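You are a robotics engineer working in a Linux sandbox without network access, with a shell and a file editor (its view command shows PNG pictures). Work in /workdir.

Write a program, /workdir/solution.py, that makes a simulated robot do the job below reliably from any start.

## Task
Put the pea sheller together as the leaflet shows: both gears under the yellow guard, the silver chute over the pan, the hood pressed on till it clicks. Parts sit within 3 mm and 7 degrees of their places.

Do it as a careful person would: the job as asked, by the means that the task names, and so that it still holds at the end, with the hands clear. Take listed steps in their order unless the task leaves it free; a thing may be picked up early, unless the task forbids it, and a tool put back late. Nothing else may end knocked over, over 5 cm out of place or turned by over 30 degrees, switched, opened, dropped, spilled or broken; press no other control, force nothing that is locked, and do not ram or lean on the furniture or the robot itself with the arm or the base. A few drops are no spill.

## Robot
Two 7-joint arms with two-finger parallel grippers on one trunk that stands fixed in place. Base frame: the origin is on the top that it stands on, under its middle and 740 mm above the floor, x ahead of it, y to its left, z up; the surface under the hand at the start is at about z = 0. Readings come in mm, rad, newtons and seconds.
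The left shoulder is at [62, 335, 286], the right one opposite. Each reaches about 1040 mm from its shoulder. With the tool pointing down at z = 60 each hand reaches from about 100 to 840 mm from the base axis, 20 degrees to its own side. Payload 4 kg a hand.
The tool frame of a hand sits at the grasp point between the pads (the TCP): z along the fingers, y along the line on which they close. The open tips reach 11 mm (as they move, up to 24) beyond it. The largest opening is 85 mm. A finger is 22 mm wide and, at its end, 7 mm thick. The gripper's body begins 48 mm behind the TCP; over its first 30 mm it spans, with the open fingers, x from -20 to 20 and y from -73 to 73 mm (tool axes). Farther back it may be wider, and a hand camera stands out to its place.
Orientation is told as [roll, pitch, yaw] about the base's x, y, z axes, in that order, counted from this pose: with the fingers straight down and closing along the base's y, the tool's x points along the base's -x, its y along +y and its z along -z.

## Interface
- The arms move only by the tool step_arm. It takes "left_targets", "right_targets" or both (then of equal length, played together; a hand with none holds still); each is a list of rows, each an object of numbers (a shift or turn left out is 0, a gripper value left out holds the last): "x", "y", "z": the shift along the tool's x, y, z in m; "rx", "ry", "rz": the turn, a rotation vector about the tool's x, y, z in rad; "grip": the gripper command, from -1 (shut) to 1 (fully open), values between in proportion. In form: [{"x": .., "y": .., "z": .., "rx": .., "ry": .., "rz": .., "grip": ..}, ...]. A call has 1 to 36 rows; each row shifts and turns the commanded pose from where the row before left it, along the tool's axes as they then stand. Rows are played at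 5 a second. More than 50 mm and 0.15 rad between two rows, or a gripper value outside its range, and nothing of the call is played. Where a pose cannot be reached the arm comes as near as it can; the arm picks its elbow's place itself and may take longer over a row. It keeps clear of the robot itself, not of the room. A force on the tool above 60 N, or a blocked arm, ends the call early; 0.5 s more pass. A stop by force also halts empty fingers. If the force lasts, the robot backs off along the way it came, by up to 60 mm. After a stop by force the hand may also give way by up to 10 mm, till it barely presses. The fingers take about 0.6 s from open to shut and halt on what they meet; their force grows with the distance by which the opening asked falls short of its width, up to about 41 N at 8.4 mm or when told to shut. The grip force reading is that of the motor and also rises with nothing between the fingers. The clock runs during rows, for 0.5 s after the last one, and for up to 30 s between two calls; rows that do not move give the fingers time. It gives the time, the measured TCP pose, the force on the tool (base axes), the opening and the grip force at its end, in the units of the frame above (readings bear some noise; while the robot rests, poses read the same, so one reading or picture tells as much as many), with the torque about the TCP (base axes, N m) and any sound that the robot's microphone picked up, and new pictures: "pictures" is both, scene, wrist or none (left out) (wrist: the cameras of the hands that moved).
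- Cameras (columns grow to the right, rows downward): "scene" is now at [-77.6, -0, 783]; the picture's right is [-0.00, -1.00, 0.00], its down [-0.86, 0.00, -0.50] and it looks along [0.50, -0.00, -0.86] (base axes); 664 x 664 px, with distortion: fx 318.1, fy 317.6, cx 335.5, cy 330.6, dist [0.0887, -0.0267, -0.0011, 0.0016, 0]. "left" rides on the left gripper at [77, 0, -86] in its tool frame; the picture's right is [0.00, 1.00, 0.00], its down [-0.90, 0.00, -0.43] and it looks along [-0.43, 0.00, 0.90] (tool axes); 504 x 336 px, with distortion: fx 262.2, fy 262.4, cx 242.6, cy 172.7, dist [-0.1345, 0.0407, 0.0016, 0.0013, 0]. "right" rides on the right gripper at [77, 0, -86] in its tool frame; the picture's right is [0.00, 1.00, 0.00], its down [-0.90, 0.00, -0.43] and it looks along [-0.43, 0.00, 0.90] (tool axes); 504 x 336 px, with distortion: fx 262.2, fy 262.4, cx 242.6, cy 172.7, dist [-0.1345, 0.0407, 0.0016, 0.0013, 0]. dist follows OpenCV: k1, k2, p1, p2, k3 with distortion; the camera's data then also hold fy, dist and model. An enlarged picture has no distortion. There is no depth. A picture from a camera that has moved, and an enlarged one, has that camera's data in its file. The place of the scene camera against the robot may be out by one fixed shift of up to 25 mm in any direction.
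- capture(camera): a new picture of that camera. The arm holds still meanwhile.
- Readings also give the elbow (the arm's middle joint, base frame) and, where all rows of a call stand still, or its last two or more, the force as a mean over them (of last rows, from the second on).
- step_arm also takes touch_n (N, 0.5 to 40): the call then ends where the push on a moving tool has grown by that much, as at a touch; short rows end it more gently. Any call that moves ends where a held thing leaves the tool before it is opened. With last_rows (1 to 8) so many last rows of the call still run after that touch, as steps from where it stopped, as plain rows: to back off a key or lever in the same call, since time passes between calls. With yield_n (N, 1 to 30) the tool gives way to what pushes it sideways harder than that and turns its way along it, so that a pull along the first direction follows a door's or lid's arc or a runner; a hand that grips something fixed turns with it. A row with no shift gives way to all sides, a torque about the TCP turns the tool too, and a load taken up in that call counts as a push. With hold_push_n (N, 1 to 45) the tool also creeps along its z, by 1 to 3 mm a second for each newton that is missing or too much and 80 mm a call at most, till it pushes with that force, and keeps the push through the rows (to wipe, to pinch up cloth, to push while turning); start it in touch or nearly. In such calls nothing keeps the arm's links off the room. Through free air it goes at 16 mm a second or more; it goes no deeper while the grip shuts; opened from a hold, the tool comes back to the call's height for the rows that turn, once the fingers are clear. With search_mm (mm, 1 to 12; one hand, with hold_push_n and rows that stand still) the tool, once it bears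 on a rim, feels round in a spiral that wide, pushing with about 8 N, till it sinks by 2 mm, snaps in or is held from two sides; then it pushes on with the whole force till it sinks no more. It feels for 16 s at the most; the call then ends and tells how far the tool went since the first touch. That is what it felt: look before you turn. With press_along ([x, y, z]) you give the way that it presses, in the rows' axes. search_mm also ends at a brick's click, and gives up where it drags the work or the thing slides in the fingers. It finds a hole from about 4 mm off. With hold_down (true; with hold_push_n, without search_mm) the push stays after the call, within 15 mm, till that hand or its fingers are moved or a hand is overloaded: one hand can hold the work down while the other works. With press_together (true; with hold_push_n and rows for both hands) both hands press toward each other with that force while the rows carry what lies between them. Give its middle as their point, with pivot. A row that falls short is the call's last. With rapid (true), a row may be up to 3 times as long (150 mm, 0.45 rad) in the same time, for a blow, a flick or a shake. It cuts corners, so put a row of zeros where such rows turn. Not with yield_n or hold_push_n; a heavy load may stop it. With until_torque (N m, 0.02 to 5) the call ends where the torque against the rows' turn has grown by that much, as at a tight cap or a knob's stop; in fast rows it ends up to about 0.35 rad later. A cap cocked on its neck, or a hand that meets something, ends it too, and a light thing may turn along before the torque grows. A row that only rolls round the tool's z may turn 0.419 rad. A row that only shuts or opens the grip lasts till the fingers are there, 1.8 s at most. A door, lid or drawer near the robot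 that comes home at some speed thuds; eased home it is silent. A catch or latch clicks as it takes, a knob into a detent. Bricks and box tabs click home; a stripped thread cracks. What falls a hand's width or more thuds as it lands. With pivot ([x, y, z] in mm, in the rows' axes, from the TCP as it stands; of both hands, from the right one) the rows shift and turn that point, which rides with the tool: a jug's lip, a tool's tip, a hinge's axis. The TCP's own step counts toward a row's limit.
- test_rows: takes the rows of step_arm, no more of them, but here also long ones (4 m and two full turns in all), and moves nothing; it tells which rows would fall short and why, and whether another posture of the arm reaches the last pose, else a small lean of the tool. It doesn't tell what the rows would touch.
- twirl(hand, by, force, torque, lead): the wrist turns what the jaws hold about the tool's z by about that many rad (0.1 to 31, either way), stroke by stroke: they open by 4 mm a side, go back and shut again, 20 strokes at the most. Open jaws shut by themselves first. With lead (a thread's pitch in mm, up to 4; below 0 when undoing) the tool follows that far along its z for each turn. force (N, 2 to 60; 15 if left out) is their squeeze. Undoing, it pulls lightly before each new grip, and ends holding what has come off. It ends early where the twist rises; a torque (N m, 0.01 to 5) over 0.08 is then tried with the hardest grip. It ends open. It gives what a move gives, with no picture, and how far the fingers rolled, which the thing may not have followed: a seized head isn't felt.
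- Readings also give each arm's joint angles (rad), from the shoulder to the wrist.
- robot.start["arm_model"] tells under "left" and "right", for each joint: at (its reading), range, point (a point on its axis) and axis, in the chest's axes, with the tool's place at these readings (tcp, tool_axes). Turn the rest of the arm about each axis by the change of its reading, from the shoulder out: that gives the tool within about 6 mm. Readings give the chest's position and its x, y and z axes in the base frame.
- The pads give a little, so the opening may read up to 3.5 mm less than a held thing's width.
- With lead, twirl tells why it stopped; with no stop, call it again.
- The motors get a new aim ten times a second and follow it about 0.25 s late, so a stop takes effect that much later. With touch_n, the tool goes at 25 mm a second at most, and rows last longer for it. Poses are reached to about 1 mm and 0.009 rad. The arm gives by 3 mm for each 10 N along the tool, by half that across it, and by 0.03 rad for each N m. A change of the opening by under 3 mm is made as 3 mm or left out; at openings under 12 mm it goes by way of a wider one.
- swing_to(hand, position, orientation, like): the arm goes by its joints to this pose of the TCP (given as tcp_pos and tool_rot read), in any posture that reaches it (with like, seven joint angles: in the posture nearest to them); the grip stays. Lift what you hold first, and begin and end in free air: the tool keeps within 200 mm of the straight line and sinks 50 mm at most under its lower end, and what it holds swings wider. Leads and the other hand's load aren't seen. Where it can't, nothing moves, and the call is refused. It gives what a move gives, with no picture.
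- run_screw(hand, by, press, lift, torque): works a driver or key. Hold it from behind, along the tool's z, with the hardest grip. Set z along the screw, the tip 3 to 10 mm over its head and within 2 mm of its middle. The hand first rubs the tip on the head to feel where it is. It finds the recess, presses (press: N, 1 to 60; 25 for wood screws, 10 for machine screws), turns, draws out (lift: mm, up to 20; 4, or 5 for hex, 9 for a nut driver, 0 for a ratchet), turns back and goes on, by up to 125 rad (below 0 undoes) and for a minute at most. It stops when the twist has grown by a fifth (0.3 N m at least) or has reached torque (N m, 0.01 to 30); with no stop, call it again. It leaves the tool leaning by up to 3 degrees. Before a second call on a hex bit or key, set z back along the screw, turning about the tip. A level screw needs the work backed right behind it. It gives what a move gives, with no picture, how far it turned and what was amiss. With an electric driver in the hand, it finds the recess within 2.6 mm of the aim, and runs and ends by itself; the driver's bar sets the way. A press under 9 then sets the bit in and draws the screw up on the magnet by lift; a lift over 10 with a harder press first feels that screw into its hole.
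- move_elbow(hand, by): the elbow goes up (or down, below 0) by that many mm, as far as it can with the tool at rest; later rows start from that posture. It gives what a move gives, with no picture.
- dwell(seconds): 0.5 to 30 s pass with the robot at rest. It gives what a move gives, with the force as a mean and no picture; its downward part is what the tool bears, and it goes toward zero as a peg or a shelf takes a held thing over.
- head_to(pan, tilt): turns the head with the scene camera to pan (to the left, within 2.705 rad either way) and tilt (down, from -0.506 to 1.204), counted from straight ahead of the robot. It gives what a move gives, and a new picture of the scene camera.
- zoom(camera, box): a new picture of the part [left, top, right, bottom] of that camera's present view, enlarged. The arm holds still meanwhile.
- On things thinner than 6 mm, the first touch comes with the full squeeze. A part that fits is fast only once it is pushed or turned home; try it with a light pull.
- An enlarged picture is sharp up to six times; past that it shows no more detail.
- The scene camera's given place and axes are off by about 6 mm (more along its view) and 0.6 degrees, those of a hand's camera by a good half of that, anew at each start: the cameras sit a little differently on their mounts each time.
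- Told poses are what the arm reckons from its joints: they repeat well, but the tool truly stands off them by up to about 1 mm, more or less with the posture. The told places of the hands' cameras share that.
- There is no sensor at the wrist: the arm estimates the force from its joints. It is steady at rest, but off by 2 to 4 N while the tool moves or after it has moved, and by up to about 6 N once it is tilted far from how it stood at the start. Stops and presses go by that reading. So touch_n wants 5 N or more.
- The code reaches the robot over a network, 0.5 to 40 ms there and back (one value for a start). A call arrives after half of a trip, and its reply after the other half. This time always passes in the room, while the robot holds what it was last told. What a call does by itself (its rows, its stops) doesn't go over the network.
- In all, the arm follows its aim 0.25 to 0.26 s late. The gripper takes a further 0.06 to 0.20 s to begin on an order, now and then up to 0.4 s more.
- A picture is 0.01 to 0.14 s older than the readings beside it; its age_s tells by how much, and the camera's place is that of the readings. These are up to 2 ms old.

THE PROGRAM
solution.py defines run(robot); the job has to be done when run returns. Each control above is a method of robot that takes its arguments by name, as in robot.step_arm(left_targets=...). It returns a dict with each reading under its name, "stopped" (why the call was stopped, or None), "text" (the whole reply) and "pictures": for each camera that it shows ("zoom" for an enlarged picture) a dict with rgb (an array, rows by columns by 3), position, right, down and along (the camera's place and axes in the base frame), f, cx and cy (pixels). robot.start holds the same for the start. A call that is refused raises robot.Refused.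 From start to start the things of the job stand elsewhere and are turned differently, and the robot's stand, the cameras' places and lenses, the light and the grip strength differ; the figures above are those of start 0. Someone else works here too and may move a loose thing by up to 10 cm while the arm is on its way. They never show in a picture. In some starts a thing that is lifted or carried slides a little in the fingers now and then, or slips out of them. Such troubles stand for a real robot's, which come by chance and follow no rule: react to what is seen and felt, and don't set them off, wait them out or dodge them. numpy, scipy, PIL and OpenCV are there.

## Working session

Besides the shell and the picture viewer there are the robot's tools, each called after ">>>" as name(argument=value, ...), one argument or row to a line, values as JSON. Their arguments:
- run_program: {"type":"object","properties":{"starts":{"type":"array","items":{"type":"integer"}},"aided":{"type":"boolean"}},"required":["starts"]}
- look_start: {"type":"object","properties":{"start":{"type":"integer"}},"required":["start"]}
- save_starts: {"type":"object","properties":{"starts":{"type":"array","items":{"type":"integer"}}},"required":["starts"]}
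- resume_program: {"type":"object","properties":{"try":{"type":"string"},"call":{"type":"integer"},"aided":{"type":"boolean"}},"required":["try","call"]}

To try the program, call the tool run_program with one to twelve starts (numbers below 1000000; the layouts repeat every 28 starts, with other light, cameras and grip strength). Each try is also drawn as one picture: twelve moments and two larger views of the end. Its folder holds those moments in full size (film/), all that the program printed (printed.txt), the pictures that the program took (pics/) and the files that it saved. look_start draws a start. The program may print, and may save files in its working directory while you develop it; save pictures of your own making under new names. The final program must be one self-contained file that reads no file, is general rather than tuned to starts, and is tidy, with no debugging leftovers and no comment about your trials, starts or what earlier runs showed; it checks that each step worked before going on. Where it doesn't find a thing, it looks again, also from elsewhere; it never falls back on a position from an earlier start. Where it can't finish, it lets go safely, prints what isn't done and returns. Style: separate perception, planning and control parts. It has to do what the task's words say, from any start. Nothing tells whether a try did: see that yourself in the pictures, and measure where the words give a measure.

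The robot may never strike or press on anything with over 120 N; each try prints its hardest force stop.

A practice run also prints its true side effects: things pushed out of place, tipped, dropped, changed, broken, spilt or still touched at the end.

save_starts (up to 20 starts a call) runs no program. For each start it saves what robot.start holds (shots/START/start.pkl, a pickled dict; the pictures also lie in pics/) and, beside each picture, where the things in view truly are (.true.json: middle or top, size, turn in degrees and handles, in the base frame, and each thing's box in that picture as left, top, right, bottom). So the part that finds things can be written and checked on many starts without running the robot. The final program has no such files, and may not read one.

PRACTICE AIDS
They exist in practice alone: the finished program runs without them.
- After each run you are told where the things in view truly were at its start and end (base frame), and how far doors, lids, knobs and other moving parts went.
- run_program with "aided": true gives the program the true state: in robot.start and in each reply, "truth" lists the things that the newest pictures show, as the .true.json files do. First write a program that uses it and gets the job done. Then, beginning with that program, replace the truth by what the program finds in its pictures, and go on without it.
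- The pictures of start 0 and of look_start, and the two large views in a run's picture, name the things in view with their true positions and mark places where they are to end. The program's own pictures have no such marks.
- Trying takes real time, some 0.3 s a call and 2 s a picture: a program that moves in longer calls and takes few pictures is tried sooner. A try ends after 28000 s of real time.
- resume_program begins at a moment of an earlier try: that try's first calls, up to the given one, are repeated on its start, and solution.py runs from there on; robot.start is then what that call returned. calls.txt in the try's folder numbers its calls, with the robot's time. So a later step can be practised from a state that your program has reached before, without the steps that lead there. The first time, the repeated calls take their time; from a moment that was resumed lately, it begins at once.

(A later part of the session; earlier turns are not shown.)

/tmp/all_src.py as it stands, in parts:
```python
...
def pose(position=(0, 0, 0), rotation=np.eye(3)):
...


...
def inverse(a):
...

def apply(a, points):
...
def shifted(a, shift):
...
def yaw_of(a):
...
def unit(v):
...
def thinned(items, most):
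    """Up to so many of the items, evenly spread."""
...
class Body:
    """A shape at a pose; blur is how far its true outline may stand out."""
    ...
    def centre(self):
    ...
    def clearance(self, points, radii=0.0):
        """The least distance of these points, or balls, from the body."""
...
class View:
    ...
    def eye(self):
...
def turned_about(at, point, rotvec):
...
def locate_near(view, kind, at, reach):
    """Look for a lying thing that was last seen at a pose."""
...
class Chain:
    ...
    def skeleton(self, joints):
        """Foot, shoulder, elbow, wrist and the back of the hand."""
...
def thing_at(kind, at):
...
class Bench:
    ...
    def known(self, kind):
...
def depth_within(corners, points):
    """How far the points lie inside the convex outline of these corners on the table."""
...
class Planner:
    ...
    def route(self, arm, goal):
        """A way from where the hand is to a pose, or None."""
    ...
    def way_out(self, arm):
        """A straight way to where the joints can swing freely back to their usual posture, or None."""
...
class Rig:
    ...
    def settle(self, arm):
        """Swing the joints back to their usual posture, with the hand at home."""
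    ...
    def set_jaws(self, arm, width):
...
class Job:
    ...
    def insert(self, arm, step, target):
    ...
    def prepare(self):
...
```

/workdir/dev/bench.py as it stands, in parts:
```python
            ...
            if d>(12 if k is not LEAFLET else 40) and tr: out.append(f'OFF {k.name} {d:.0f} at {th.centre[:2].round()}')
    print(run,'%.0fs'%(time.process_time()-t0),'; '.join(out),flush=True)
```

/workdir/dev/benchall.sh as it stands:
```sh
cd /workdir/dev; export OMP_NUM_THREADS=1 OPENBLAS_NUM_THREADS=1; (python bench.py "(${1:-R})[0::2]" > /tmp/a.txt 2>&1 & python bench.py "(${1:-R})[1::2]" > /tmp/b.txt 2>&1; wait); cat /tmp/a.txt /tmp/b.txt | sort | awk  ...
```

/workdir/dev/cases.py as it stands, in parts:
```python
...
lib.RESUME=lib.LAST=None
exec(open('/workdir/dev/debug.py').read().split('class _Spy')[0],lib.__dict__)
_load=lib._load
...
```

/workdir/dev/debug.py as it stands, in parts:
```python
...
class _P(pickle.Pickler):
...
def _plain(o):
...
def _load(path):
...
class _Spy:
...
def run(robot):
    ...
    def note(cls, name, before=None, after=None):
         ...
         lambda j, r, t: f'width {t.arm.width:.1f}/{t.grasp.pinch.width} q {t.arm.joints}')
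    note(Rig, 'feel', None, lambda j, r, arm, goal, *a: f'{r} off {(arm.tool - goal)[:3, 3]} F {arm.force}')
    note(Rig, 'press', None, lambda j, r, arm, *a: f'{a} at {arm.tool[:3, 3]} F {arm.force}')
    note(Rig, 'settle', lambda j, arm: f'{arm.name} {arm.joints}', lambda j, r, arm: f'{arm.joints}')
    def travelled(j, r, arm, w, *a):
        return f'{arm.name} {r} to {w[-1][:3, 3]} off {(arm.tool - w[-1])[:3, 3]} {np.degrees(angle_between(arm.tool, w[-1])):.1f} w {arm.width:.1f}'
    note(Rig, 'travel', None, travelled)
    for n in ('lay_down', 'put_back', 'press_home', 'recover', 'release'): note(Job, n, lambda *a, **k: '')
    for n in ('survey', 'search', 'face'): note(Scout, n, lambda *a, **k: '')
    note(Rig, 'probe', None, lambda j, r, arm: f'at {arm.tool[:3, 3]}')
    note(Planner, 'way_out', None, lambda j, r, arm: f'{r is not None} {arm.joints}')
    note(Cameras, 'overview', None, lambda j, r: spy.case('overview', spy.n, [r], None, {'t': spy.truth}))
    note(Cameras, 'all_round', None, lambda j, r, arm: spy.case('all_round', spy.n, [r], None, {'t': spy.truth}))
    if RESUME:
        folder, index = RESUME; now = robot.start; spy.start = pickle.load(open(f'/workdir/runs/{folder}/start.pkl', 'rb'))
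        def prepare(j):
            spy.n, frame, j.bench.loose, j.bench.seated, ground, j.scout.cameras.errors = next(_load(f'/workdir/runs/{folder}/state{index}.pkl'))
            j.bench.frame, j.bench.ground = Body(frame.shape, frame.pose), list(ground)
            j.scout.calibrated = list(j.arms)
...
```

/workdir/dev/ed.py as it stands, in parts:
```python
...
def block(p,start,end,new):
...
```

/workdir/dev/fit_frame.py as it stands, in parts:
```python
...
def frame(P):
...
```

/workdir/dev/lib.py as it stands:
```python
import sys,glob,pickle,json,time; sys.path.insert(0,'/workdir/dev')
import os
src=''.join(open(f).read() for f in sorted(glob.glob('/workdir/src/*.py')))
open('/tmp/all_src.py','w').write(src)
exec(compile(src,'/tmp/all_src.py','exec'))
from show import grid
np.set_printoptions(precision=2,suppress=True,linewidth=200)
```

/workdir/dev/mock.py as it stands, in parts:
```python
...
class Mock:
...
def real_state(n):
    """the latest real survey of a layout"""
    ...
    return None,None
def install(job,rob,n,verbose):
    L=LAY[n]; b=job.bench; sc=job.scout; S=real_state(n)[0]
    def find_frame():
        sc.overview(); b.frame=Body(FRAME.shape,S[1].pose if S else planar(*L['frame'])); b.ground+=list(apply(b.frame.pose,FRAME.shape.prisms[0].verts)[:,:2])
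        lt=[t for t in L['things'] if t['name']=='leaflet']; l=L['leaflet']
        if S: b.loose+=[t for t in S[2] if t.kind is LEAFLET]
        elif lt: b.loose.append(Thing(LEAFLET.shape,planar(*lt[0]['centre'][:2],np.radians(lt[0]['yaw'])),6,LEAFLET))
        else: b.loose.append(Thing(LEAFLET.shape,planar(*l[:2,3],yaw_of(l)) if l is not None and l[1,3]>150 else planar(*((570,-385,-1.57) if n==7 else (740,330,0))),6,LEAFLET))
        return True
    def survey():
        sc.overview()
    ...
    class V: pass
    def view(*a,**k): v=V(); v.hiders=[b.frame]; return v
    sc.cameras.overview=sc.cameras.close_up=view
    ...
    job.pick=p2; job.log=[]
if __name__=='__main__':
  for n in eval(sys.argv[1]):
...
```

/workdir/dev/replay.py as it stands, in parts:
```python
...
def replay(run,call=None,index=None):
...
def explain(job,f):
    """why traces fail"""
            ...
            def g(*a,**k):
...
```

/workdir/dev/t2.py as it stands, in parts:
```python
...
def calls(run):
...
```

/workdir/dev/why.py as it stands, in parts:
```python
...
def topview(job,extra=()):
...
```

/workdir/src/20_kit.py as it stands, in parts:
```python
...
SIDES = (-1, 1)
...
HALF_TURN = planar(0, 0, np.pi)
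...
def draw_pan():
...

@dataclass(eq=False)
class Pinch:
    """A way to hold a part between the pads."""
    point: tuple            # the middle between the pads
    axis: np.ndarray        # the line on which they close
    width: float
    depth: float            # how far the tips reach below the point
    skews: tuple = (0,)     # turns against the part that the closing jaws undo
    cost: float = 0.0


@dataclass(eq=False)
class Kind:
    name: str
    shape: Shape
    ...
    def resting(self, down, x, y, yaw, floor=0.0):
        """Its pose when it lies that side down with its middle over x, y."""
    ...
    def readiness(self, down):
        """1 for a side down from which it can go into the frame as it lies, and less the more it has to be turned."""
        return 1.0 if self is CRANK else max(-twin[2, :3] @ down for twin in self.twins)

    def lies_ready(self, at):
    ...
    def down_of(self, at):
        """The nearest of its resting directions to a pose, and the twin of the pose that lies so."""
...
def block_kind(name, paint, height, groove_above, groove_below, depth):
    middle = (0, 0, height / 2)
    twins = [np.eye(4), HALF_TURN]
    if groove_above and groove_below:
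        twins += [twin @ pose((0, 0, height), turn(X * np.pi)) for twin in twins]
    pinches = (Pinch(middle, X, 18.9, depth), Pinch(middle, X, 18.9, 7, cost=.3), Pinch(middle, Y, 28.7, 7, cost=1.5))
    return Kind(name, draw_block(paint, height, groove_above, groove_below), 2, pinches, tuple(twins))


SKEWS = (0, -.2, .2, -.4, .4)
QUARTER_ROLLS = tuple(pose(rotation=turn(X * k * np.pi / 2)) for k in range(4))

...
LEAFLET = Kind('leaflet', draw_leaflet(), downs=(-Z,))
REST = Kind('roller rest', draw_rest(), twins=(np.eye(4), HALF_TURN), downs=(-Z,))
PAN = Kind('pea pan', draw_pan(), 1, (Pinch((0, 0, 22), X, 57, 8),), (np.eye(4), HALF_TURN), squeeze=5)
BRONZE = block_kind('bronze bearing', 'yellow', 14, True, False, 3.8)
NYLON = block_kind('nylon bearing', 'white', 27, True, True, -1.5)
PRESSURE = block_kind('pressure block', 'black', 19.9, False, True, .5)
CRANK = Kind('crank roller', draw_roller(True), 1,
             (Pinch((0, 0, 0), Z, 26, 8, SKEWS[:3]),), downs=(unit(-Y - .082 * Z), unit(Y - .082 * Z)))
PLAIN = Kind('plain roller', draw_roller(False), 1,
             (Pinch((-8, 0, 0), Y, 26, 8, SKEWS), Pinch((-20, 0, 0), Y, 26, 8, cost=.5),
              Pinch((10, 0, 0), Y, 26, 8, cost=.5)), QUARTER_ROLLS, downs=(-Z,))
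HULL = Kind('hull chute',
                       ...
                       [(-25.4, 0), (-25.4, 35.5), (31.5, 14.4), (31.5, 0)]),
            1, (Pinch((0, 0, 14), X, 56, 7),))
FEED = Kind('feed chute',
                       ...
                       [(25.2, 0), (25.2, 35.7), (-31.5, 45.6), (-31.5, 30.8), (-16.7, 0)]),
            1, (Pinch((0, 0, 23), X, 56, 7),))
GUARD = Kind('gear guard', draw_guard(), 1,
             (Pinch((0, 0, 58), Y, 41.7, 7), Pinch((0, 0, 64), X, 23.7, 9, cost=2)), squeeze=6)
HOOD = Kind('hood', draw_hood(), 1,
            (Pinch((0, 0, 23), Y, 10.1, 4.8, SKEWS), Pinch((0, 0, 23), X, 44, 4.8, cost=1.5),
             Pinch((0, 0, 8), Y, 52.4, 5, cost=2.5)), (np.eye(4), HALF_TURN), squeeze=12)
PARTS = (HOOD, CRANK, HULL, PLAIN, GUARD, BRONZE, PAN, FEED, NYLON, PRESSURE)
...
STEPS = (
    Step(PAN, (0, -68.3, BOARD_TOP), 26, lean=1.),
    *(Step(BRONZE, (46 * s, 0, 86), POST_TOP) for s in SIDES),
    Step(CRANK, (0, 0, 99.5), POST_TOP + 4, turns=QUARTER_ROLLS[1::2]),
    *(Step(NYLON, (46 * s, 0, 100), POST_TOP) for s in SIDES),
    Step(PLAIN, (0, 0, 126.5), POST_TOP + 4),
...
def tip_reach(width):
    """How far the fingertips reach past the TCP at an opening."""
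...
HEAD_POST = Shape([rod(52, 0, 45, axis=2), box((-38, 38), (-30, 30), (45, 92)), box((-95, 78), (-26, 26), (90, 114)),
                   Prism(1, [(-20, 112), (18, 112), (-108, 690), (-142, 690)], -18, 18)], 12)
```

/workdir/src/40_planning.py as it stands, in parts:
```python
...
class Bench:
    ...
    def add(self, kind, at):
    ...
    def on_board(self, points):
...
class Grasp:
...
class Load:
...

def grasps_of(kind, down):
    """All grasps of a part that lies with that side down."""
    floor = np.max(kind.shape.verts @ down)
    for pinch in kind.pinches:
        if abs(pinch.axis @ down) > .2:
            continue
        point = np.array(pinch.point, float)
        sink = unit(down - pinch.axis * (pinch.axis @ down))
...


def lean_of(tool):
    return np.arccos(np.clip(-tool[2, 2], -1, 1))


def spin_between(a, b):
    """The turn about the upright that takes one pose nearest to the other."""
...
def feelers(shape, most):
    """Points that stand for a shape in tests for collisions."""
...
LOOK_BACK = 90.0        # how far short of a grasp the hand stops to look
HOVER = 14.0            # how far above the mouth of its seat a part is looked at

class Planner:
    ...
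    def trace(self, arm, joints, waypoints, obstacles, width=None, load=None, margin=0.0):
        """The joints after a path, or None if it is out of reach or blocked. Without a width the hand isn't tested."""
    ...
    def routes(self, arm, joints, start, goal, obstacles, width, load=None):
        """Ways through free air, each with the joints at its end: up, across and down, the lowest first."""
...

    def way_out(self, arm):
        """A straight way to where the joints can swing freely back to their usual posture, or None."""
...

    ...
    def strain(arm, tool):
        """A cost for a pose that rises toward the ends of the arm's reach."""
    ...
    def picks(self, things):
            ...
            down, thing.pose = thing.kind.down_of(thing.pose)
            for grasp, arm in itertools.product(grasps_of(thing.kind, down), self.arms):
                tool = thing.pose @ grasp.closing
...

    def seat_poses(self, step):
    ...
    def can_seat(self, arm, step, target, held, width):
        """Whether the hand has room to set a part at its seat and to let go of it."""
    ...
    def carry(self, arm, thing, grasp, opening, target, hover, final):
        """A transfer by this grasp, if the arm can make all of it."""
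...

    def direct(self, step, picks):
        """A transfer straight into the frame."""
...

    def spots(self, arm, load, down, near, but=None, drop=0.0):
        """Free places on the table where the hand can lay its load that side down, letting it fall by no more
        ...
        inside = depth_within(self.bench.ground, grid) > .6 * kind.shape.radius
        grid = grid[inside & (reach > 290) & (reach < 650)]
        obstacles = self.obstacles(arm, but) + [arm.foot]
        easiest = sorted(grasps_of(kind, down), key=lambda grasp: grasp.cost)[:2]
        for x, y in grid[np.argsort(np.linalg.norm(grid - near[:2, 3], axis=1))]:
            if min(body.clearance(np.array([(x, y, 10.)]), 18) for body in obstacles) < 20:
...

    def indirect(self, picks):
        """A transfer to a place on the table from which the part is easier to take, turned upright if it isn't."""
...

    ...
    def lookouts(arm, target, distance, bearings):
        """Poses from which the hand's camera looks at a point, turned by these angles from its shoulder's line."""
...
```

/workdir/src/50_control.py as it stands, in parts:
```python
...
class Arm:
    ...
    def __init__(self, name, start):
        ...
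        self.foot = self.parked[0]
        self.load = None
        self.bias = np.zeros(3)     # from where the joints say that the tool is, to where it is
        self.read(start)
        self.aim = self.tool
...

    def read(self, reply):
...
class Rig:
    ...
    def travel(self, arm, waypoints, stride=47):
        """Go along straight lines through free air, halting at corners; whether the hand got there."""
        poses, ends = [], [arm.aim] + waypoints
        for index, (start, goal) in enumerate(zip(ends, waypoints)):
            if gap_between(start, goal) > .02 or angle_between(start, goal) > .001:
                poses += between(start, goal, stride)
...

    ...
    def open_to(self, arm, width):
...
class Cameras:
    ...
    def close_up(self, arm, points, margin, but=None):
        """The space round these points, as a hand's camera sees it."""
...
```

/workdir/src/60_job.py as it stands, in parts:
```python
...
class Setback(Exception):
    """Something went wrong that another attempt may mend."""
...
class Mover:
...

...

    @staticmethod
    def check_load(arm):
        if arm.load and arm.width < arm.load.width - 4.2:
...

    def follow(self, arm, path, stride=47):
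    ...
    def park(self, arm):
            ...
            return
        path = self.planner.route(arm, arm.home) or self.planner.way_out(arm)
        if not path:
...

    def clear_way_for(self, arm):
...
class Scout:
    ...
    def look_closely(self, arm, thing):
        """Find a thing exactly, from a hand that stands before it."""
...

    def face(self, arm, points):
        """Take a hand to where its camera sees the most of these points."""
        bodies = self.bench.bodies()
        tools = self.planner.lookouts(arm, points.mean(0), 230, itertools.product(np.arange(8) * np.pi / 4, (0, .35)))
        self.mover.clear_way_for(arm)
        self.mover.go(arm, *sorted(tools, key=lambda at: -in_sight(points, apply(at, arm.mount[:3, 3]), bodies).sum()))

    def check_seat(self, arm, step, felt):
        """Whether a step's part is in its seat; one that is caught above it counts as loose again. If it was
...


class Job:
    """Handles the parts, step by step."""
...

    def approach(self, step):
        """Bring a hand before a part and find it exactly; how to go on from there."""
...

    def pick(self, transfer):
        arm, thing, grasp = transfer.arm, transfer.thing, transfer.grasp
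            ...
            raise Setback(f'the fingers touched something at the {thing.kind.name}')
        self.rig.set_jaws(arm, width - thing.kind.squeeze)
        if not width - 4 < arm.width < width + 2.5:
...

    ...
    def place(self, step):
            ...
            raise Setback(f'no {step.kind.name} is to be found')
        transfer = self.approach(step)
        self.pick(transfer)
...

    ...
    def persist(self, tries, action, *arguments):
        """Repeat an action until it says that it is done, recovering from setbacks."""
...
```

View /workdir/view/a.png

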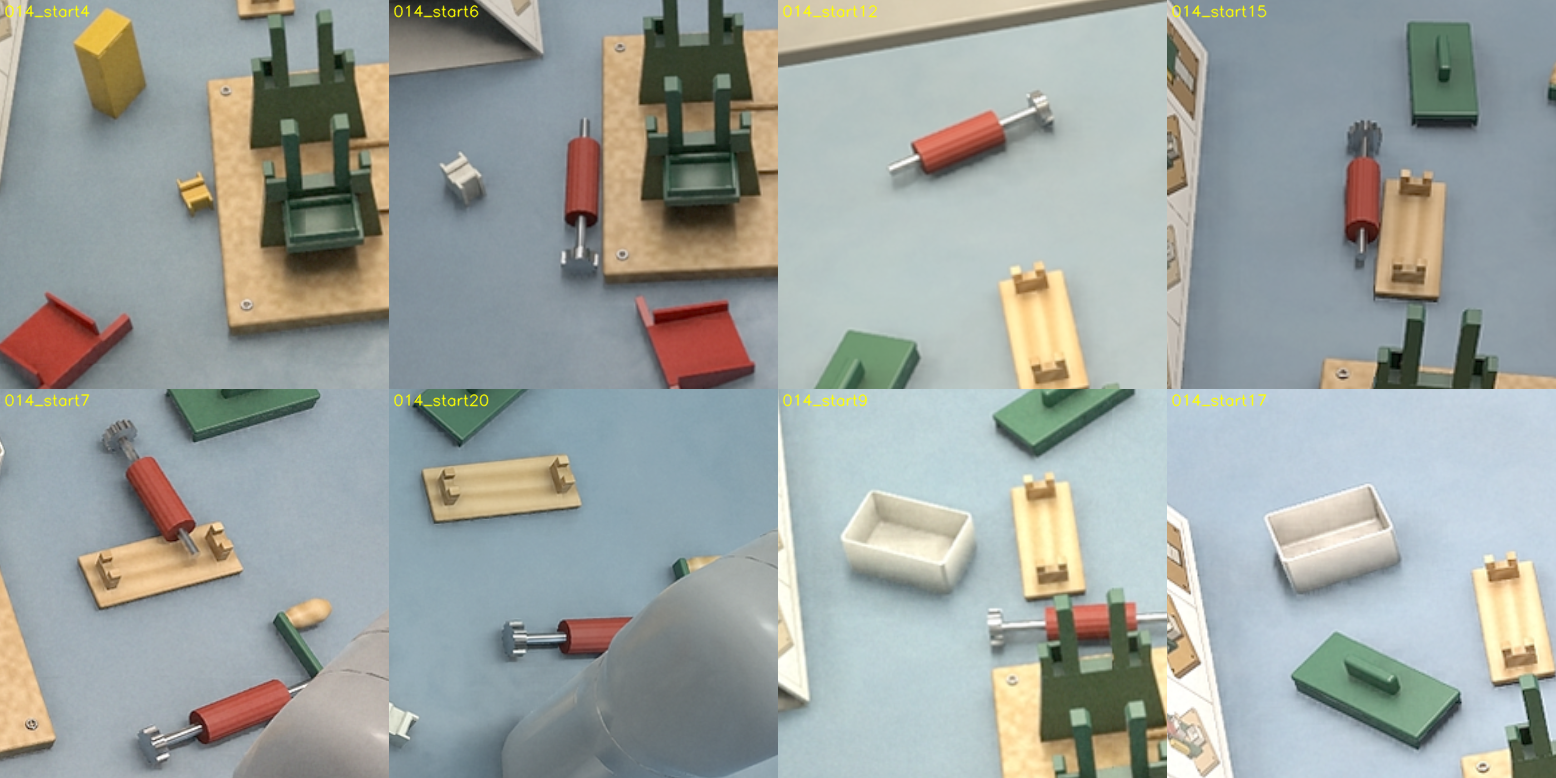

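```bash
cd /workdir; awk '{n=substr($2,2)+0} n>=318 && n<=342' runs/014_start22/log.txt | cut -c1-210
```

```text
 478.1 #318    overview None
 478.1 #318    locate_near frame 0.76 shown 0.64 at [490.16 -54.09  73.21]  moved 0.3
 478.1 #318    discover_leaflet [787.5  274.24   0.02] 0.05 
 478.1 #318    discover gear guard 0/1
 478.1 #318 search 
 478.1 #318    discover gear guard 1/1 [ 266. -135.   12.] err [-0.11  1.38 -0.15] yaw 54.0 tilt 90.0/90;
 488.6 #320    travel left True to [ 243.87 -190.76  113.59] off [ 0.49 -0.15 -1.09] 0.1 w 64.0
 488.6 #321    locate_near gear guard 0.95 shown 1.00 at [ 266.35 -135.22   11.85] err [ 0.35  0.78 -0.15] yaw 15.5 tilt 90.0/90 moved 0.6
 488.6 #321    locate_lying gear guard 0.95 shown 1.00 at [ 266.35 -135.22   11.85] err [ 0.35  0.78 -0.15] yaw 15.5 tilt 90.0/90
 488.6 #322 pick left gear guard final=False pinch 0 lean 22 skew 0.0 open 64
 493.1 #323    travel left True to [ 246.63 -186.22   99.69] off [ 0.43 -0.29 -0.39] 0.2 w 64.0
 496.6 #324    feel True off [ 0.1  -0.09 -0.95] F [ 0.  -1.1  1.3]
 499.1 #326    travel left True to [ 257.06 -160.     54.2 ] off [-0.4 -0.6 -0.4] 0.1 w 42.0
 499.1 #326    pick width 42.0/41.7 q [ 1.14  1.04 -0.39  1.14  0.54  1.39  0.34]
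 499.1 #326 lay_down 
 503.6 #328    travel left True to [ 280.   -121.7    88.93] off [-0.84 -0.1  -0.53] 0.1 w 42.0
 503.6 #329    locate_held gear guard 0.93 shown 0.91 at [ 278.75 -138.76   62.21] err [-0.25  0.24 -0.79] yaw -0.1 tilt 0.3/0 slid [-0.11  0.58 -1.4 ] [-0.27 -0.08 -0.15]
 505.9 #330    travel left True to [ 280.25 -122.96   78.49] off [-0.19  0.05  0.01] 0.3 w 42.0
 507.6 #331    feel True off [1.1  0.   0.24] F [-1.6  1.4  0.4]
 507.6 #331 release 
 510.0 #333    travel left True to [ 280.06 -122.7   122.8 ] off [-0.2  0.   0.3] 0.0 w 62.0
 510.0 #336    way_out False [-0.    1.23 -0.93  2.4   0.41 -0.74  0.98]
 510.0 #336 PRINT Setback: the left hand has no clear way home.
 510.0 #336 recover 
 510.0 #336 survey 
 510.0 #338    way_out False [-0.    1.23 -0.93  2.4   0.41 -0.74  0.98]
 510.0 #338 PRINT Setback: the left hand has no clear way home.
 510.0 #338 recover 
 510.0 #338 survey 
 510.0 #340    way_out False [-0.    1.23 -0.93  2.4   0.41 -0.74  0.98]
 510.0 #340 PRINT Setback: the left hand has no clear way home.
 510.0 #340 recover 
 510.0 #340 survey 
 510.0 #342    way_out False [-0.    1.23 -0.93  2.4   0.41 -0.74  0.98]
 510.0 #342 PRINT Setback: the left hand has no clear way home.
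 510.0 #342 recover 
 510.0 #342 survey 
```

```bash
cd /workdir/dev; cat > t9.py <<'E'
from replay import *
run='014_start22'
for k,name,kw,r in calls(run):
    if 333<k<=336: print(k,name,len(list(kw.values())[0]),r['text'][:420])
job=replay(run,call=333); arm=job.arms[0]; P=job.planner; g=job.bench.known(GUARD)[0]; g.pose=GUARD.resting(-Z,279,-139,0)
print(arm.tool,arm.chain.limits.T,arm.chain.skeleton(arm.joints))
explain(job,lambda:P.route(arm,arm.home)); explain(job,lambda:P.way_out(arm))
E
python t9.py
```

```text
334 test_rows 9 every row is in reach
335 test_rows 2 every row is in reach
336 test_rows 2 every row is in reach
[[  -0.01   -1.      0.01  279.86]
 [  -0.38   -0.     -0.93 -122.7 ]
 [   0.93   -0.01   -0.38  123.1 ]
 [   0.      0.      0.      1.  ]] [[-3.05 -2.2  -3.05  0.03 -3.05 -2.04 -3.05]
 [ 3.05  2.2   3.05  2.53  3.05  2.04  3.05]] [[ 59.87 329.92   0.  ]
 [ 59.87 329.92 285.8 ]
 [454.04 339.23 433.29]
 [278.71 163.89 239.89]
 [279.2   43.84 191.32]]
  -> False 0.1s l m0 limbs room:4; l m0 ok:2; l m15 limbs room:2
  -> False 0.1s l m0 limbs room:6; l m0 ok:2
```

```bash
cd /workdir; python - <<'E'
import sys; sys.path.insert(0,'dev'); from ed import *
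block('20_kit.py','@dataclass(eq=False)\nclass Pinch','@dataclass(eq=False)\nclass Kind','''@dataclass(eq=False)
class Pinch:
    """A way to hold a part between the pads. In each list the best choice comes first."""
    point: tuple            # the middle between the pads
    axis: np.ndarray        # the line on which they close
    width: float
    depths: tuple           # how far the tips may reach below the point
    slides: tuple = (0,)    # how far the pads may stand off it, either way
    skews: tuple = (0,)     # turns against the part, either way, that the closing jaws undo
    cost: float = 0.0
    radial: bool = False    # whether the tips point at the axis however the hand leans


''')
sub('20_kit.py','''    pinches = (Pinch(middle, X, 18.9, depth), Pinch(middle, X, 18.9, 7, cost=.3), Pinch(middle, Y, 28.7, 7, cost=1.5))
''','''    pinches = (Pinch(middle, X, 18.9, (depth, 7, 6.5 - height / 2), (0, 5, 11)),
               Pinch(middle, Y, 28.7, (7, 6.5 - height / 2), (0, 3.5, 8), cost=1.5))
''','''SKEWS = (0, -.2, .2, -.4, .4)
''','''SKEWS = (0, .2, .4)
END_TO_END = Pinch((0, 0, 0), X, 68, (-5.5,), cost=2.5, radial=True)
''','''1, (Pinch((0, 0, 22), X, 57, 8),), (np.eye(4), HALF_TURN), squeeze=5)''','''1, (Pinch((0, 0, 22), X, 57, (8, 1), (0, 15, 30)),), (np.eye(4), HALF_TURN), squeeze=5)''',
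'''(Pinch((0, 0, 0), Z, 26, 8, SKEWS[:3]),), downs''','''(Pinch((0, 0, 0), Z, 26, (8, 3), (0, 20), SKEWS[:2]), END_TO_END), downs''',
'''             (Pinch((-8, 0, 0), Y, 26, 8, SKEWS), Pinch((-20, 0, 0), Y, 26, 8, cost=.5),
              Pinch((10, 0, 0), Y, 26, 8, cost=.5)), QUARTER_ROLLS, downs=(-Z,))''','''             (Pinch((-8, 0, 0), Y, 26, (8, 3), (0, 16), SKEWS), END_TO_END), QUARTER_ROLLS, downs=(-Z,))''',
'Pinch((0, 0, 14), X, 56, 7),','Pinch((0, 0, 14), X, 56, (7, -5), (0, 12)),','Pinch((0, 0, 23), X, 56, 7),','Pinch((0, 0, 23), X, 56, (7, -3), (0, 12)),',
'(Pinch((0, 0, 58), Y, 41.7, 7), Pinch((0, 0, 64), X, 23.7, 9, cost=2))','(Pinch((0, 0, 58), Y, 41.7, (7,), (0, 8)), Pinch((0, 0, 64), X, 23.7, (9,), (0, 10), cost=2))',
'''(Pinch((0, 0, 23), Y, 10.1, 4.8, SKEWS), Pinch((0, 0, 23), X, 44, 4.8, cost=1.5),
             Pinch((0, 0, 8), Y, 52.4, 5, cost=2.5))''','''(Pinch((0, 0, 23), Y, 10.1, (4.8,), (0, 10), SKEWS), Pinch((0, 0, 23), X, 44, (4.8,), cost=1.5),
             Pinch((0, 0, 8), Y, 52.4, (5,), (0, 35), cost=2.5))''')
block('40_planning.py','def grasps_of','def lean_of','''def either_way(amounts):
    return dict.fromkeys(sign * amount for amount in amounts for sign in SIDES)


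def bites(kind, pinch, held):
    """Whether both pads get enough of a part."""
    x, y, z = apply(inverse(held), kind.shape.skin).T
    covered = (np.abs(x) < 11) & (z < tip_reach(pinch.width) - .5)
    least = 18 / (2 * kind.shape.step) ** 2
    return all(np.sum(covered & (side * y > pinch.width / 2 - 1.6)) > least for side in SIDES)


@functools.cache
def grasps_of(kind, down):
    """All grasps of a part that lies with that side down, the easiest first."""
    down, grasps = np.array(down), []
    floor = np.max(kind.shape.verts @ down)
    for pinch in kind.pinches:
        if abs(pinch.axis @ down) > .2:
            continue
        point = np.array(pinch.point, float)
        sink = unit(down - pinch.axis * (pinch.axis @ down))
        depths = list(dict.fromkeys(min(depth, floor - point @ down - 3.2) for depth in pinch.depths))
        for side, tilt, depth, slide in itertools.product(SIDES, np.radians(np.arange(-66, 67, 11)), depths,
                                                          either_way(pinch.slides)):
            across = side * pinch.axis
            ahead = np.cross(across, sink)
            along = sink * np.cos(tilt) + ahead * np.sin(tilt)
            tips = sink * (depth - 11 * abs(np.sin(tilt))) + ahead * (slide + 7 * np.sin(tilt))
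            tips = point + (along * depth if pinch.radial else tips)
            held = pose(tips - along * tip_reach(pinch.width), np.c_[np.cross(across, along), across, along])
            cost = pinch.cost + 1.2 * abs(tilt) + .35 * depths.index(depth) + .3 * np.sqrt(abs(slide))
            if bites(kind, pinch, held):
                grasps += [Grasp(pinch, turned_about(held, point, down * skew), held, cost + 3 * abs(skew))
                           for skew in either_way(pinch.skews)]
    return sorted(grasps, key=lambda grasp: grasp.cost)


''')
sub('40_planning.py','grasps_of(thing.kind, down), self.arms','grasps_of(thing.kind, tuple(down)), self.arms','sorted(grasps_of(kind, down), key=lambda grasp: grasp.cost)[:2]','grasps_of(kind, tuple(down))[:2]')
E
cd dev; python - <<'E'
from lib import *
import collections
for k in PARTS:
    t0=time.time()
    print(k.name,[(d.round(1).tolist(),dict(collections.Counter(k.pinches.index(g.pinch) for g in grasps_of(k,tuple(d)))),round(grasps_of(k,tuple(d))[0].cost,1) if grasps_of(k,tuple(d)) else None) for d in k.downs],'%.1f'%(time.time()-t0))
E
```

```text
hood [([-0.0, -0.0, -1.0], {0: 390, 2: 78}, np.float64(0.0)), ([0.0, 0.6, 0.8], {1: 26}, np.float64(1.5)), ([0.0, 1.0, 0.0], {1: 26}, np.float64(1.5)), ([-0.0, -0.0, 1.0], {0: 390, 1: 26, 2: 78}, np.float64(0.0))] 0.1
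crank roller [([-0.0, -1.0, -0.1], {0: 468, 1: 26}, np.float64(0.0)), ([0.0, 1.0, -0.1], {0: 468, 1: 26}, np.float64(0.0))] 0.1
hull chute [([-0.0, -0.0, -1.0], {0: 148}, np.float64(0.0)), ([0.0, 0.3, 0.9], {0: 156}, np.float64(0.0)), ([0.0, 1.0, -0.0], {0: 156}, np.float64(0.0)), ([-0.9, 0.4, -0.0], {}, None), ([0.0, -1.0, -0.0], {0: 156}, np.float64(0.0)), ([0.9, 0.4, -0.0], {}, None)] 0.1
plain roller [([-0.0, -0.0, -1.0], {0: 780, 1: 26}, np.float64(0.0))] 0.1
gear guard [([-0.0, -0.0, -1.0], {0: 78, 1: 78}, np.float64(0.0)), ([-0.0, -1.0, -0.0], {1: 78}, np.float64(2.0)), ([1.0, -0.0, -0.0], {0: 78}, np.float64(0.0)), ([-1.0, -0.0, 0.0], {0: 78}, np.float64(0.0)), ([-0.0, 1.0, 0.0], {1: 78}, np.float64(2.0)), ([0.0, 0.0, 1.0], {0: 78, 1: 76}, np.float64(0.0))] 0.2
bronze bearing [([-0.0, -0.0, -1.0], {0: 260, 1: 224}, np.float64(0.0)), ([0.0, 1.0, 0.0], {0: 390}, np.float64(0.0)), ([-1.0, 0.0, 0.0], {1: 260}, np.float64(1.5)), ([-0.0, -0.0, 1.0], {0: 260, 1: 224}, np.float64(0.0))] 0.3
pea pan [([-0.0, -0.0, -1.0], {0: 260}, np.float64(0.0)), ([-1.0, 0.0, 0.0], {}, None), ([-0.0, -1.0, -0.0], {0: 224}, np.float64(0.0)), ([0.0, 0.0, 1.0], {0: 260}, np.float64(0.0))] 0.2
feed chute [([-0.0, -0.0, -1.0], {0: 156}, np.float64(0.0)), ([-0.9, -0.5, -0.2], {}, None), ([0.9, -0.5, -0.2], {}, None), ([0.0, 0.2, 1.0], {0: 156}, np.float64(0.0)), ([-0.0, -0.9, -0.5], {0: 156}, np.float64(0.0)), ([0.0, 0.9, 0.4], {0: 156}, np.float64(0.0))] 0.1
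nylon bearing [([-0.0, -0.0, -1.0], {0: 390, 1: 228}, np.float64(0.0)), ([-0.0, 1.0, -0.0], {0: 390}, np.float64(0.0)), ([1.0, -0.0, 0.0], {1: 156}, np.float64(1.5))] 0.3
pressure block [([-0.0, -0.0, -1.0], {0: 390, 1: 224}, np.float64(0.0)), ([-0.0, 1.0, -0.0], {0: 390}, np.float64(0.0)), ([-0.0, 0.0, 1.0], {0: 390, 1: 224}, np.float64(0.0)), ([1.0, -0.0, 0.0], {1: 260}, np.float64(1.5))] 0.5
```

```bash
cd /workdir; python - <<'E'
import sys; sys.path.insert(0,'dev'); from ed import *
sub('20_kit.py','''PAN = Kind('pea pan', draw_pan(), 1, (Pinch((0, 0, 22), X, 57, (8, 1), (0, 15, 30)),), (np.eye(4), HALF_TURN), squeeze=5)
''','''PAN = Kind('pea pan', draw_pan(), 1,
           (Pinch((0, 0, 22), X, 57, (8, 1), (0, 15, 30)), Pinch((0, 0, 17), Z, 33.9, (-14,), (0, 25), cost=2)),
           (np.eye(4), HALF_TURN), squeeze=5)
''','''        return 1.0 if self is CRANK else max(-twin[2, :3] @ down for twin in self.twins)
''','''        if self is CRANK:
            return 1.0
        rightable = any(abs(pinch.axis @ down) + abs(pinch.axis[2]) < .2 for pinch in self.pinches)
        return max(-twin[2, :3] @ down for twin in self.twins) - .5 * (bool(self.pinches) and not rightable)
''')
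sub('40_planning.py','pinch.width / 2 - 1.6','pinch.width / 2 - 2')
block('40_planning.py','    def direct(self','    def spots(','''    def first_of(self, options, attempt):
        """What 'attempt' makes of the cheapest option that has room at both ends. An option is a cost, an arm, a
        thing, a grasp and an aim; after one has failed, those that only hold the part a little differently are left."""
        opening_for, failed = functools.cache(self.opening_for), set()
        for _, arm, thing, grasp, aim in sorted(options, key=lambda option: option[0]):
            manner = (arm, thing, id(aim), *np.round(grasp.closing[:3, :3], 1).flat)
            opening = manner not in failed and opening_for(arm, thing, grasp)
            transfer = opening and attempt(arm, thing, grasp, opening, aim)
            if transfer:
                return transfer
            if opening and transfer is None:
                failed.add(manner)
        return None

    def direct(self, step, picks):
        """A transfer straight into the frame."""
        def attempt(arm, thing, grasp, opening, target):
            return (self.can_seat(arm, step, target, grasp.held, grasp.pinch.width)
                    and self.carry(arm, thing, grasp, opening, target, step.mouth + HOVER - step.seat[2], True))
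        options = []
        for (cost, arm, thing, grasp), target in itertools.product(picks, self.seat_poses(step)):
            tool = target @ grasp.held
            if lean_of(tool) < step.lean:
                cost += lean_of(tool) + self.strain(arm, tool) + .08 * abs(spin_between(thing.pose @ grasp.held, tool))
                options += [(cost, arm, thing, grasp, target)] * int(cost < np.inf)
        return self.first_of(options, attempt)

''')
block('40_planning.py','    def indirect(self','    @staticmethod\n    def lookouts','''    def indirect(self, picks, away_from=None):
        """A transfer to a place on the table from which the part is easier to take, turned upright if it isn't."""
        def attempt(arm, thing, grasp, opening, aim):
            down, twin = aim
            load = Load(thing.kind, inverse(twin @ grasp.held), grasp.pinch.width)
            spots = self.spots(arm, load, down, thing.pose @ grasp.closing, thing, away_from=away_from or thing)
            transfers = (self.carry(arm, thing, grasp, opening, spot @ twin, 25, False)
                         for spot in itertools.islice(spots, 0, 12, 4))
            return next(filter(None, transfers), None)
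        options = []
        for thing, group in itertools.groupby(picks, lambda pick: pick[2]):
            kind, now = thing.kind, thing.kind.down_of(thing.pose)[0]
            gains = [((down, twin), kind.readiness(down) - kind.readiness(now), kind.resting(down, 0, 0, 0) @ twin)
                     for down, twin in itertools.product(kind.downs, kind.twins)]
            for (cost, arm, _, grasp), (aim, gain, at) in itertools.product(group, gains):
                tool = at @ grasp.held
                if (gain > .3 or aim[0] is now) and abs(tool[2, 1]) < .2 and lean_of(tool) < 1.2:
                    options.append((cost + lean_of(tool) - 6 * gain, arm, thing, grasp, aim))
        return self.first_of(options, attempt)

    def transfer(self, step, things):
        picks = list(self.picks(things))
        return self.direct(step, picks) or self.indirect(picks)

    def clearing(self, thing, neighbours):
        """A transfer that takes one of these neighbours away from a thing that is hemmed in, the nearest first."""
        points = apply(thing.pose, feelers(thing.shape, 150))
        for other in sorted(neighbours, key=lambda other: np.linalg.norm(points - other.centre, axis=1).min()):
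            transfer = self.indirect(self.picks([other]), thing)
            if transfer:
                return transfer
        return None

''')
sub('40_planning.py','near, but=None, drop=0.0):','near, but=None, drop=0.0, away_from=None):','''        grid = grid[inside & (reach > 290) & (reach < 650)]
''','''        grid = grid[inside & (reach > 290) & (reach < 650)]
        if away_from not in (None, but):
            grid = grid[np.linalg.norm(grid - away_from.centre[:2], axis=1) > ELBOW_ROOM + kind.shape.radius]
''','away_from=away_from or thing)','away_from=away_from)','if away_from not in (None, but):','if away_from:',
'''HOVER = 14.0 ''','''ELBOW_ROOM = 130.0      # from how far off a neighbour may be in the way of a grasp
HOVER = 14.0 ''','''    def way_out(self, arm):''','''    def way_back(self, arm):
        """A way home that begins by going back along the hand's trail, raised clear of things; or None."""
        obstacles, path, joints = self.obstacles(arm, parked=False), [arm.tool], arm.joints
        for past in arm.trail[::-1][:20]:
            for raised in (shifted(past, Z * rise) for rise in (0, 30, 70, 130)):
                end = self.trace(arm, joints, [path[-1], raised], obstacles, arm.width, arm.load, 8)
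                if end is not None:
                    path, joints = path + [raised], end
                    for onward, _ in self.routes(arm, joints, raised, arm.home, obstacles, arm.width, arm.load):
                        if self.confirm(arm, path[1:] + onward):
                            return path[1:] + onward
                    break
        return None

    def way_out(self, arm):''')
sub('50_control.py','''        self.load = None
''','''        self.load = None
        self.trail = []             # the waypoints that the hand has passed since it was last at home
''','''        poses, ends = [], [arm.aim] + waypoints
''','''        poses, ends = [], [arm.aim] + waypoints
        arm.trail = ends[:-1] if arm.at_home else arm.trail + ends[:-1]
''')
sub('60_job.py','self.planner.route(arm, arm.home) or self.planner.way_out(arm)','self.planner.route(arm, arm.home) or self.planner.way_out(arm) or self.planner.way_back(arm)')
block('60_job.py','    def approach(self','    def pick(','''    def approach(self, plan, things):
        """Bring a hand before one of these things and find it exactly; how 'plan' goes on from there, if at all."""
        for _ in range(4):
            transfer = plan(things)
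            if transfer is None:
                return None
            arm, things = transfer.arm, [transfer.thing]
            self.mover.clear_way_for(arm)
            self.rig.open_to(arm, transfer.opening)
            self.mover.follow(arm, transfer.path)
            self.scout.look_closely(arm, transfer.thing)
            transfer = plan(things)
            if transfer and transfer.arm is arm and len(transfer.path) == 1:
                return transfer
        return None

    def next_move(self, step):
        """Stand ready to take a step's part or, if it can't be come at, to take a neighbour out of its way."""
        known, plan = self.bench.known(step.kind), functools.partial(self.planner.transfer, step)
        things = [thing for thing in known if self.bench.on_board(thing.centre)] or known
        transfer = self.approach(plan, things)
        if not transfer:
            self.scout.inspect(things[0])
            transfer = self.approach(plan, things)
        if not transfer:
            neighbours = [other for other in self.bench.loose if other is not things[0] and other.kind in PARTS
                          and np.linalg.norm(other.centre - things[0].centre) < ELBOW_ROOM + other.shape.radius / 2]
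            transfer = self.approach(functools.partial(self.planner.clearing, things[0]), neighbours)
        if not transfer:
            raise Setback(f'there is no way to take the {step.kind.name}')
        return transfer

''')
sub('60_job.py','transfer = self.approach(step)','transfer = self.next_move(step)','''    def check_seat(self''','''    def inspect(self, thing):
        """Find a thing and its neighbours exactly, with whichever hand gets a view of them."""
        for arm in sorted(self.arms, key=lambda arm: abs(np.linalg.norm(thing.centre - arm.chain.shoulder) - 600)):
            try:
                self.face(arm, apply(thing.pose, thinned(thing.shape.points, 150)), but=thing)
            except Setback:
                continue
            self.look_closely(arm, thing)
            view = self.cameras.close_up(arm, [thing.centre], ELBOW_ROOM)
            for other in self.bench.loose:
                if other.kind is not LEAFLET and 0 < np.linalg.norm(other.centre - thing.centre) < ELBOW_ROOM:
                    view.hiders.remove(other)
                    seen = locate_near(view, other.kind, other.pose, 10)
                    other.pose = seen.pose if seen.score > CLEAR else other.pose
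                    view.hiders.append(other)
            return

    def check_seat(self''','''    def face(self, arm, points):
        """Take a hand to where its camera sees the most of these points."""
        bodies = self.bench.bodies()
        tools = self.planner.lookouts(arm, points.mean(0), 230, itertools.product(np.arange(8) * np.pi / 4, (0, .35)))
''','''    def face(self, arm, points, but=None):
        """Take a hand to where its camera sees the most of these points."""
        bodies, bearings = self.bench.bodies(but), itertools.product(np.arange(8) * np.pi / 4, (0, .35, -.35))
        tools = self.planner.lookouts(arm, points.mean(0), 230, bearings)
''')
sub('/workdir/dev/debug.py',"for n in ('survey', 'search', 'face')","note(Planner, 'way_back', None, lambda j, r, arm: f'{r is not None} {arm.joints}')\n    for n in ('survey', 'search', 'face', 'inspect')")
sub('/workdir/dev/sum.py',"'way_out',","'way_out','way_back','inspect',")
sub('/workdir/dev/mock.py',"v.hiders=[b.frame]; return v","v.hiders=b.bodies(); return v")
E
cd dev; python - <<'E'
import re
s=open('mock.py').read()
s=s.replace('''def install(job''','''def resurvey(n):
    """state of the latest real run of a layout, with the survey done anew by the present code"""
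    f=f'/tmp/resurvey{n}.pkl'
    from cases import _load
    if os.path.exists(f): return next(_load(f))
def install(job''').replace("S=real_state(n)[0]\n","S=resurvey(n) or real_state(n)[0]\n")
open('mock.py','w').write(s)
s=open('bench.py').read()
s=s.replace("    print(run,'%.0fs'","    b=job.bench; f=open('/tmp/resurvey%d.pkl'%(int(run.split('start')[1])%28),'wb'); lib._P(f).dump(lib._plain((0,b.frame,b.loose))); f.close()\n    print(run,'%.0fs'")
open('bench.py','w').write(s)
E
sh benchall.sh 'R[3:]'; timeout 500 sh mockall.sh "[4,6,12,20]" "[7,9,15,17]"
```

```text
23 17.1304
4 sim 409 cpu 15 calls 187 tests 66 sw 3 pea p:r0 bronz:r0 bronz:r0*p1 bronz:l0 crank:r22* crank:r5 nylon:r0 nylon:l0 plain:r0 press:l0 press:r0 hull :l0 feed :l0 gear :l0 hood:l33 |
6 sim 379 cpu 17 calls 178 tests 62 sw 0 pea p:r0 bronz:r0 bronz:l11 crank:r12 nylon:l0 nylon:l0 plain:r0*p1 plain:r0 press:r0 press:r0 hull :r0 feed :l0 gear :l0 hood:r0 |
7 sim 352 cpu 10 calls 164 tests 57 sw 1 pea p:r0 bronz:r0 bronz:r0 crank:l12 nylon:r0 nylon:r0 plain:r3 press:l0 press:l0 hull :l0 feed :r0 gear :r0 hood:r0 |
9 sim 397 cpu 41 calls 189 tests 66 sw 1 pea p:l11* pea p:l0 bronz:l0 bronz:r0 crank:r12 nylon:l0 nylon:l0 plain:l11 press:r0 press:r0 hull :l0 feed :l0 gear :r0 hood:l44*s0.2 hood:r0 |
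12 sim 445 cpu 13 calls 202 tests 69 sw 2 pea p:r0 bronz:r0 bronz:l0 crank:r22* crank:r5 nylon:r0 nylon:l0 plain:r55*p1 plain:r0 press:l0 press:l0 hull :r0 feed :l0 gear :l11* gear :l0 hood:l0 |
15 sim 439 cpu 12 calls 200 tests 69 sw 2 pea p:r0 bronz:r0 bronz:r0 crank:r22* crank:r5 nylon:l0 nylon:r0 plain:l22* plain:r0 press:r0 press:l0 hull :r0 feed :r0 gear :r0 hood:r44* hood:l0 |
17 sim 143 cpu 12 calls 43 tests 34 sw 2 hood:l0* | Setback: there is no way to take the pea pan. Stopped, as there is no way to take the pea pan. Not in place: pea pan, bronze bearing, bronze bearing, crank roller, nylon bearing, nylon bearing, plain roller, pressure block, pressure block, hull chute, feed chute, gear guard, hood
20 sim 392 cpu 14 calls 178 tests 63 sw 3 pea p:l0 bronz:l0 bronz:r0 crank:l33*s0.2 crank:l5 nylon:r0 nylon:l0 plain:l0 press:r0 press:r11 hull :r0 feed :r0 gear :l0 hood:r0 |
```

```bash
cd /workdir/dev; cat > t9.py <<'E'
from replay import *
from mock import *
n=int(sys.argv[1]); name=sys.argv[2]
rob=Mock(n,real_state(n)[1]); job=Job(rob); install(job,rob,n,False); job.prepare(); step=[s for s in STEPS if s.kind.name.startswith(name)][0]
for s in STEPS[:STEPS.index(step)]:
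    t=job.bench.known(s.kind)[0]; job.bench.loose.remove(t); t.pose=job.bench.frame.pose@pose(s.seat); job.bench.seated.append(t)
P=job.planner; t=job.bench.known(step.kind)[0]; print(t.centre,yaw_of(t.pose),[a.chain.span for a in job.arms])
pk=list(P.picks([t])); print(collections.Counter((p[1].name,round(np.degrees(lean_of(t.pose@p[3].closing)))) for p in pk))
explain(job,lambda:P.direct(step,pk)); explain(job,lambda:P.indirect(pk))
grid([topview(job)],1,1,gamma=1)
E
python t9.py 17 pea
```

```text
[846.57 116.2   16.95] 0.20365072449507265 [np.float64(735.1097394822856), np.float64(735.3752196163131)]
Counter()
  -> False 0.0s 
  -> False 0.0s 
```

```bash
cd /workdir; python - <<'E'
import sys; sys.path.insert(0,'dev'); from ed import *
sub('20_kit.py','''           (Pinch((0, 0, 22), X, 57, (8, 1), (0, 15, 30)), Pinch((0, 0, 17), Z, 33.9, (-14,), (0, 25), cost=2)),
''','''           (Pinch((0, 0, 22), X, 57, (8, 1), (0, 15, 30)), Pinch((0, 0, 17), Z, 33.9, (-14,), (0, 25), cost=2),
            *(Pinch((0, 42.8 * s, 22), Y, 1.7, (4,), cost=3) for s in SIDES),
            *(Pinch((27.7 * s, 0, 22), X, 1.7, (4,), cost=3) for s in SIDES)),
''','''1, (Pinch((0, 0, 14), X, 56, (7, -5), (0, 12)),))''','''1, (Pinch((0, 0, 14), X, 56, (7, -5), (0, 12)),
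                *(Pinch((43 * s, -28.5, 9), Y, 5.9, (5,), cost=3) for s in SIDES)))''',
'''1, (Pinch((0, 0, 23), X, 56, (7, -3), (0, 12)),))''','''1, (Pinch((0, 0, 23), X, 56, (7, -3), (0, 12)),
                *(Pinch((43 * s, 28.2, 9), Y, 5.9, (5,), cost=3) for s in SIDES)))''')
sub('60_job.py','self.rig.set_jaws(arm, width - thing.kind.squeeze)','self.rig.set_jaws(arm, max(width - thing.kind.squeeze, .3))')
E
cd dev; cat > stress.py <<'E'
"""mock runs on shuffled layouts"""
from mock import *
import mock
from why import topview
def shuffle(job,seed,odd):
    rng=np.random.default_rng(seed); b=job.bench; fixed=[Body(HEAD_POST,np.eye(4))]+[a.foot for a in job.arms]; hull=np.array(b.ground)
    for t in [t for t in b.loose if t.kind in PARTS]:
        for _ in range(50):
            r,a=100*np.sqrt(rng.random()),rng.random()*6.3; c=t.centre[:2]+r*np.array([np.cos(a),np.sin(a)])
            down=t.kind.downs[rng.integers(len(t.kind.downs))] if rng.random()<odd or t.kind is CRANK else t.kind.downs[0]
            at=t.kind.resting(down,*c,rng.random()*6.3); pts=apply(at,feelers(t.shape,600)); me=Body(t.shape,at)
            if depth_within(hull,c[None])[0]>-25 and all(o.clearance(pts)>3 and me.clearance(apply(o.pose,feelers(o.shape,300)))>3 for o in b.bodies(t)+fixed) and not b.on_board(me.centre):
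                t.pose=at; b.ground.append(t.centre[:2]); break
def make(seed,odd):
    n=seed%28; rob=Mock(n,real_state(n)[1]); j=Job(rob); install(j,rob,n,False); j.prepare(); shuffle(j,seed,odd); return rob,j
if __name__=='__main__':
  odd=float(sys.argv[2])
  for seed in eval(sys.argv[1]):
    t0=time.process_time(); out=[]; lib.print=lambda *a:out.append(' '.join(map(str,a))); rob,j=make(seed,odd); bad=[]
    for step in STEPS:
        t1=time.process_time()
        try: j.persist(6,j.attempt,step)
        except Stuck as e:
            th=j.bench.known(step.kind); th=th[0] if th else None
            bad.append(f"{step.kind.name}@{th.centre.round() if th else ''} d{[d is th.kind.down_of(th.pose)[0] for d in th.kind.downs].index(True) if th else ''}: {str(e)[:30]}")
            if th:
                pickle.dump((seed,STEPS.index(step),topview(j,[th])),open(f'/tmp/stress_{seed}_{STEPS.index(step)}.pkl','wb')); f=open(f'/tmp/stress_{seed}_{STEPS.index(step)}.state','wb'); lib._P(f).dump(lib._plain((0,j.bench.frame,j.bench.loose,j.bench.seated,np.array(j.bench.ground)))); f.close()
                j.bench.loose.remove(th)
            for a in j.arms: a.load=None; j.rig.settle(a)
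            j.bench.seated.append(thing_at(step.kind,j.bench.frame.pose@pose(step.seat)))
        except Exception: bad.append(traceback.format_exc()[-600:]); break
        if time.process_time()-t1>40: bad.append(f'slow {step.kind.name} {time.process_time()-t1:.0f}')
    print(seed,f'sim {rob.t:.0f} cpu {time.process_time()-t0:.0f} extra {len(j.log)-13}','|',*bad,'|',*dict.fromkeys(o[9:50] for o in out),flush=True)
E
cat > stress.sh <<'E'
export OMP_NUM_THREADS=1 OPENBLAS_NUM_THREADS=1; cd /workdir/dev; rm -f /tmp/stress_*
(python stress.py "list($1)[0::2]" ${2:-0} > /tmp/a.txt 2>&1 & python stress.py "list($1)[1::2]" ${2:-0} > /tmp/b.txt 2>&1; wait); cat /tmp/a.txt /tmp/b.txt | sort -n -s -k1,1 | awk '!/\| \|$/{print} {c+=$5;e+=$7} END{print NR,"runs cpu",c/NR,"extra",e/NR}'
E
python mock.py "[17]"; sh stress.sh "range(100,128)"
```

```text
17 sim 383 cpu 8 calls 175 tests 60 sw 2 pea p:l33p2 bronz:l0 bronz:r0 crank:r33* crank:l5 nylon:l0 nylon:r0 plain:r0 press:r0 press:r0 hull :r0 feed :l0 gear :l0 hood:l0 |
104 sim 459 cpu 93 extra 1 | crank roller@[ 120. -421.   11.] d1: there is no way to take the cr slow crank roller 82 | there is no way to take the crank roller.
108 sim 469 cpu 64 extra 1 | hood@[667.  89.  15.] d0: there is no way to take the ho slow hood 51 | there is no way to take the hood.
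110 sim 448 cpu 130 extra 2 | crank roller@[ 881. -121.   11.] d1: there is no way to take the cr slow crank roller 116 | there is no way to take the crank roller.
28 runs cpu 22.1429 extra 1.42857
```

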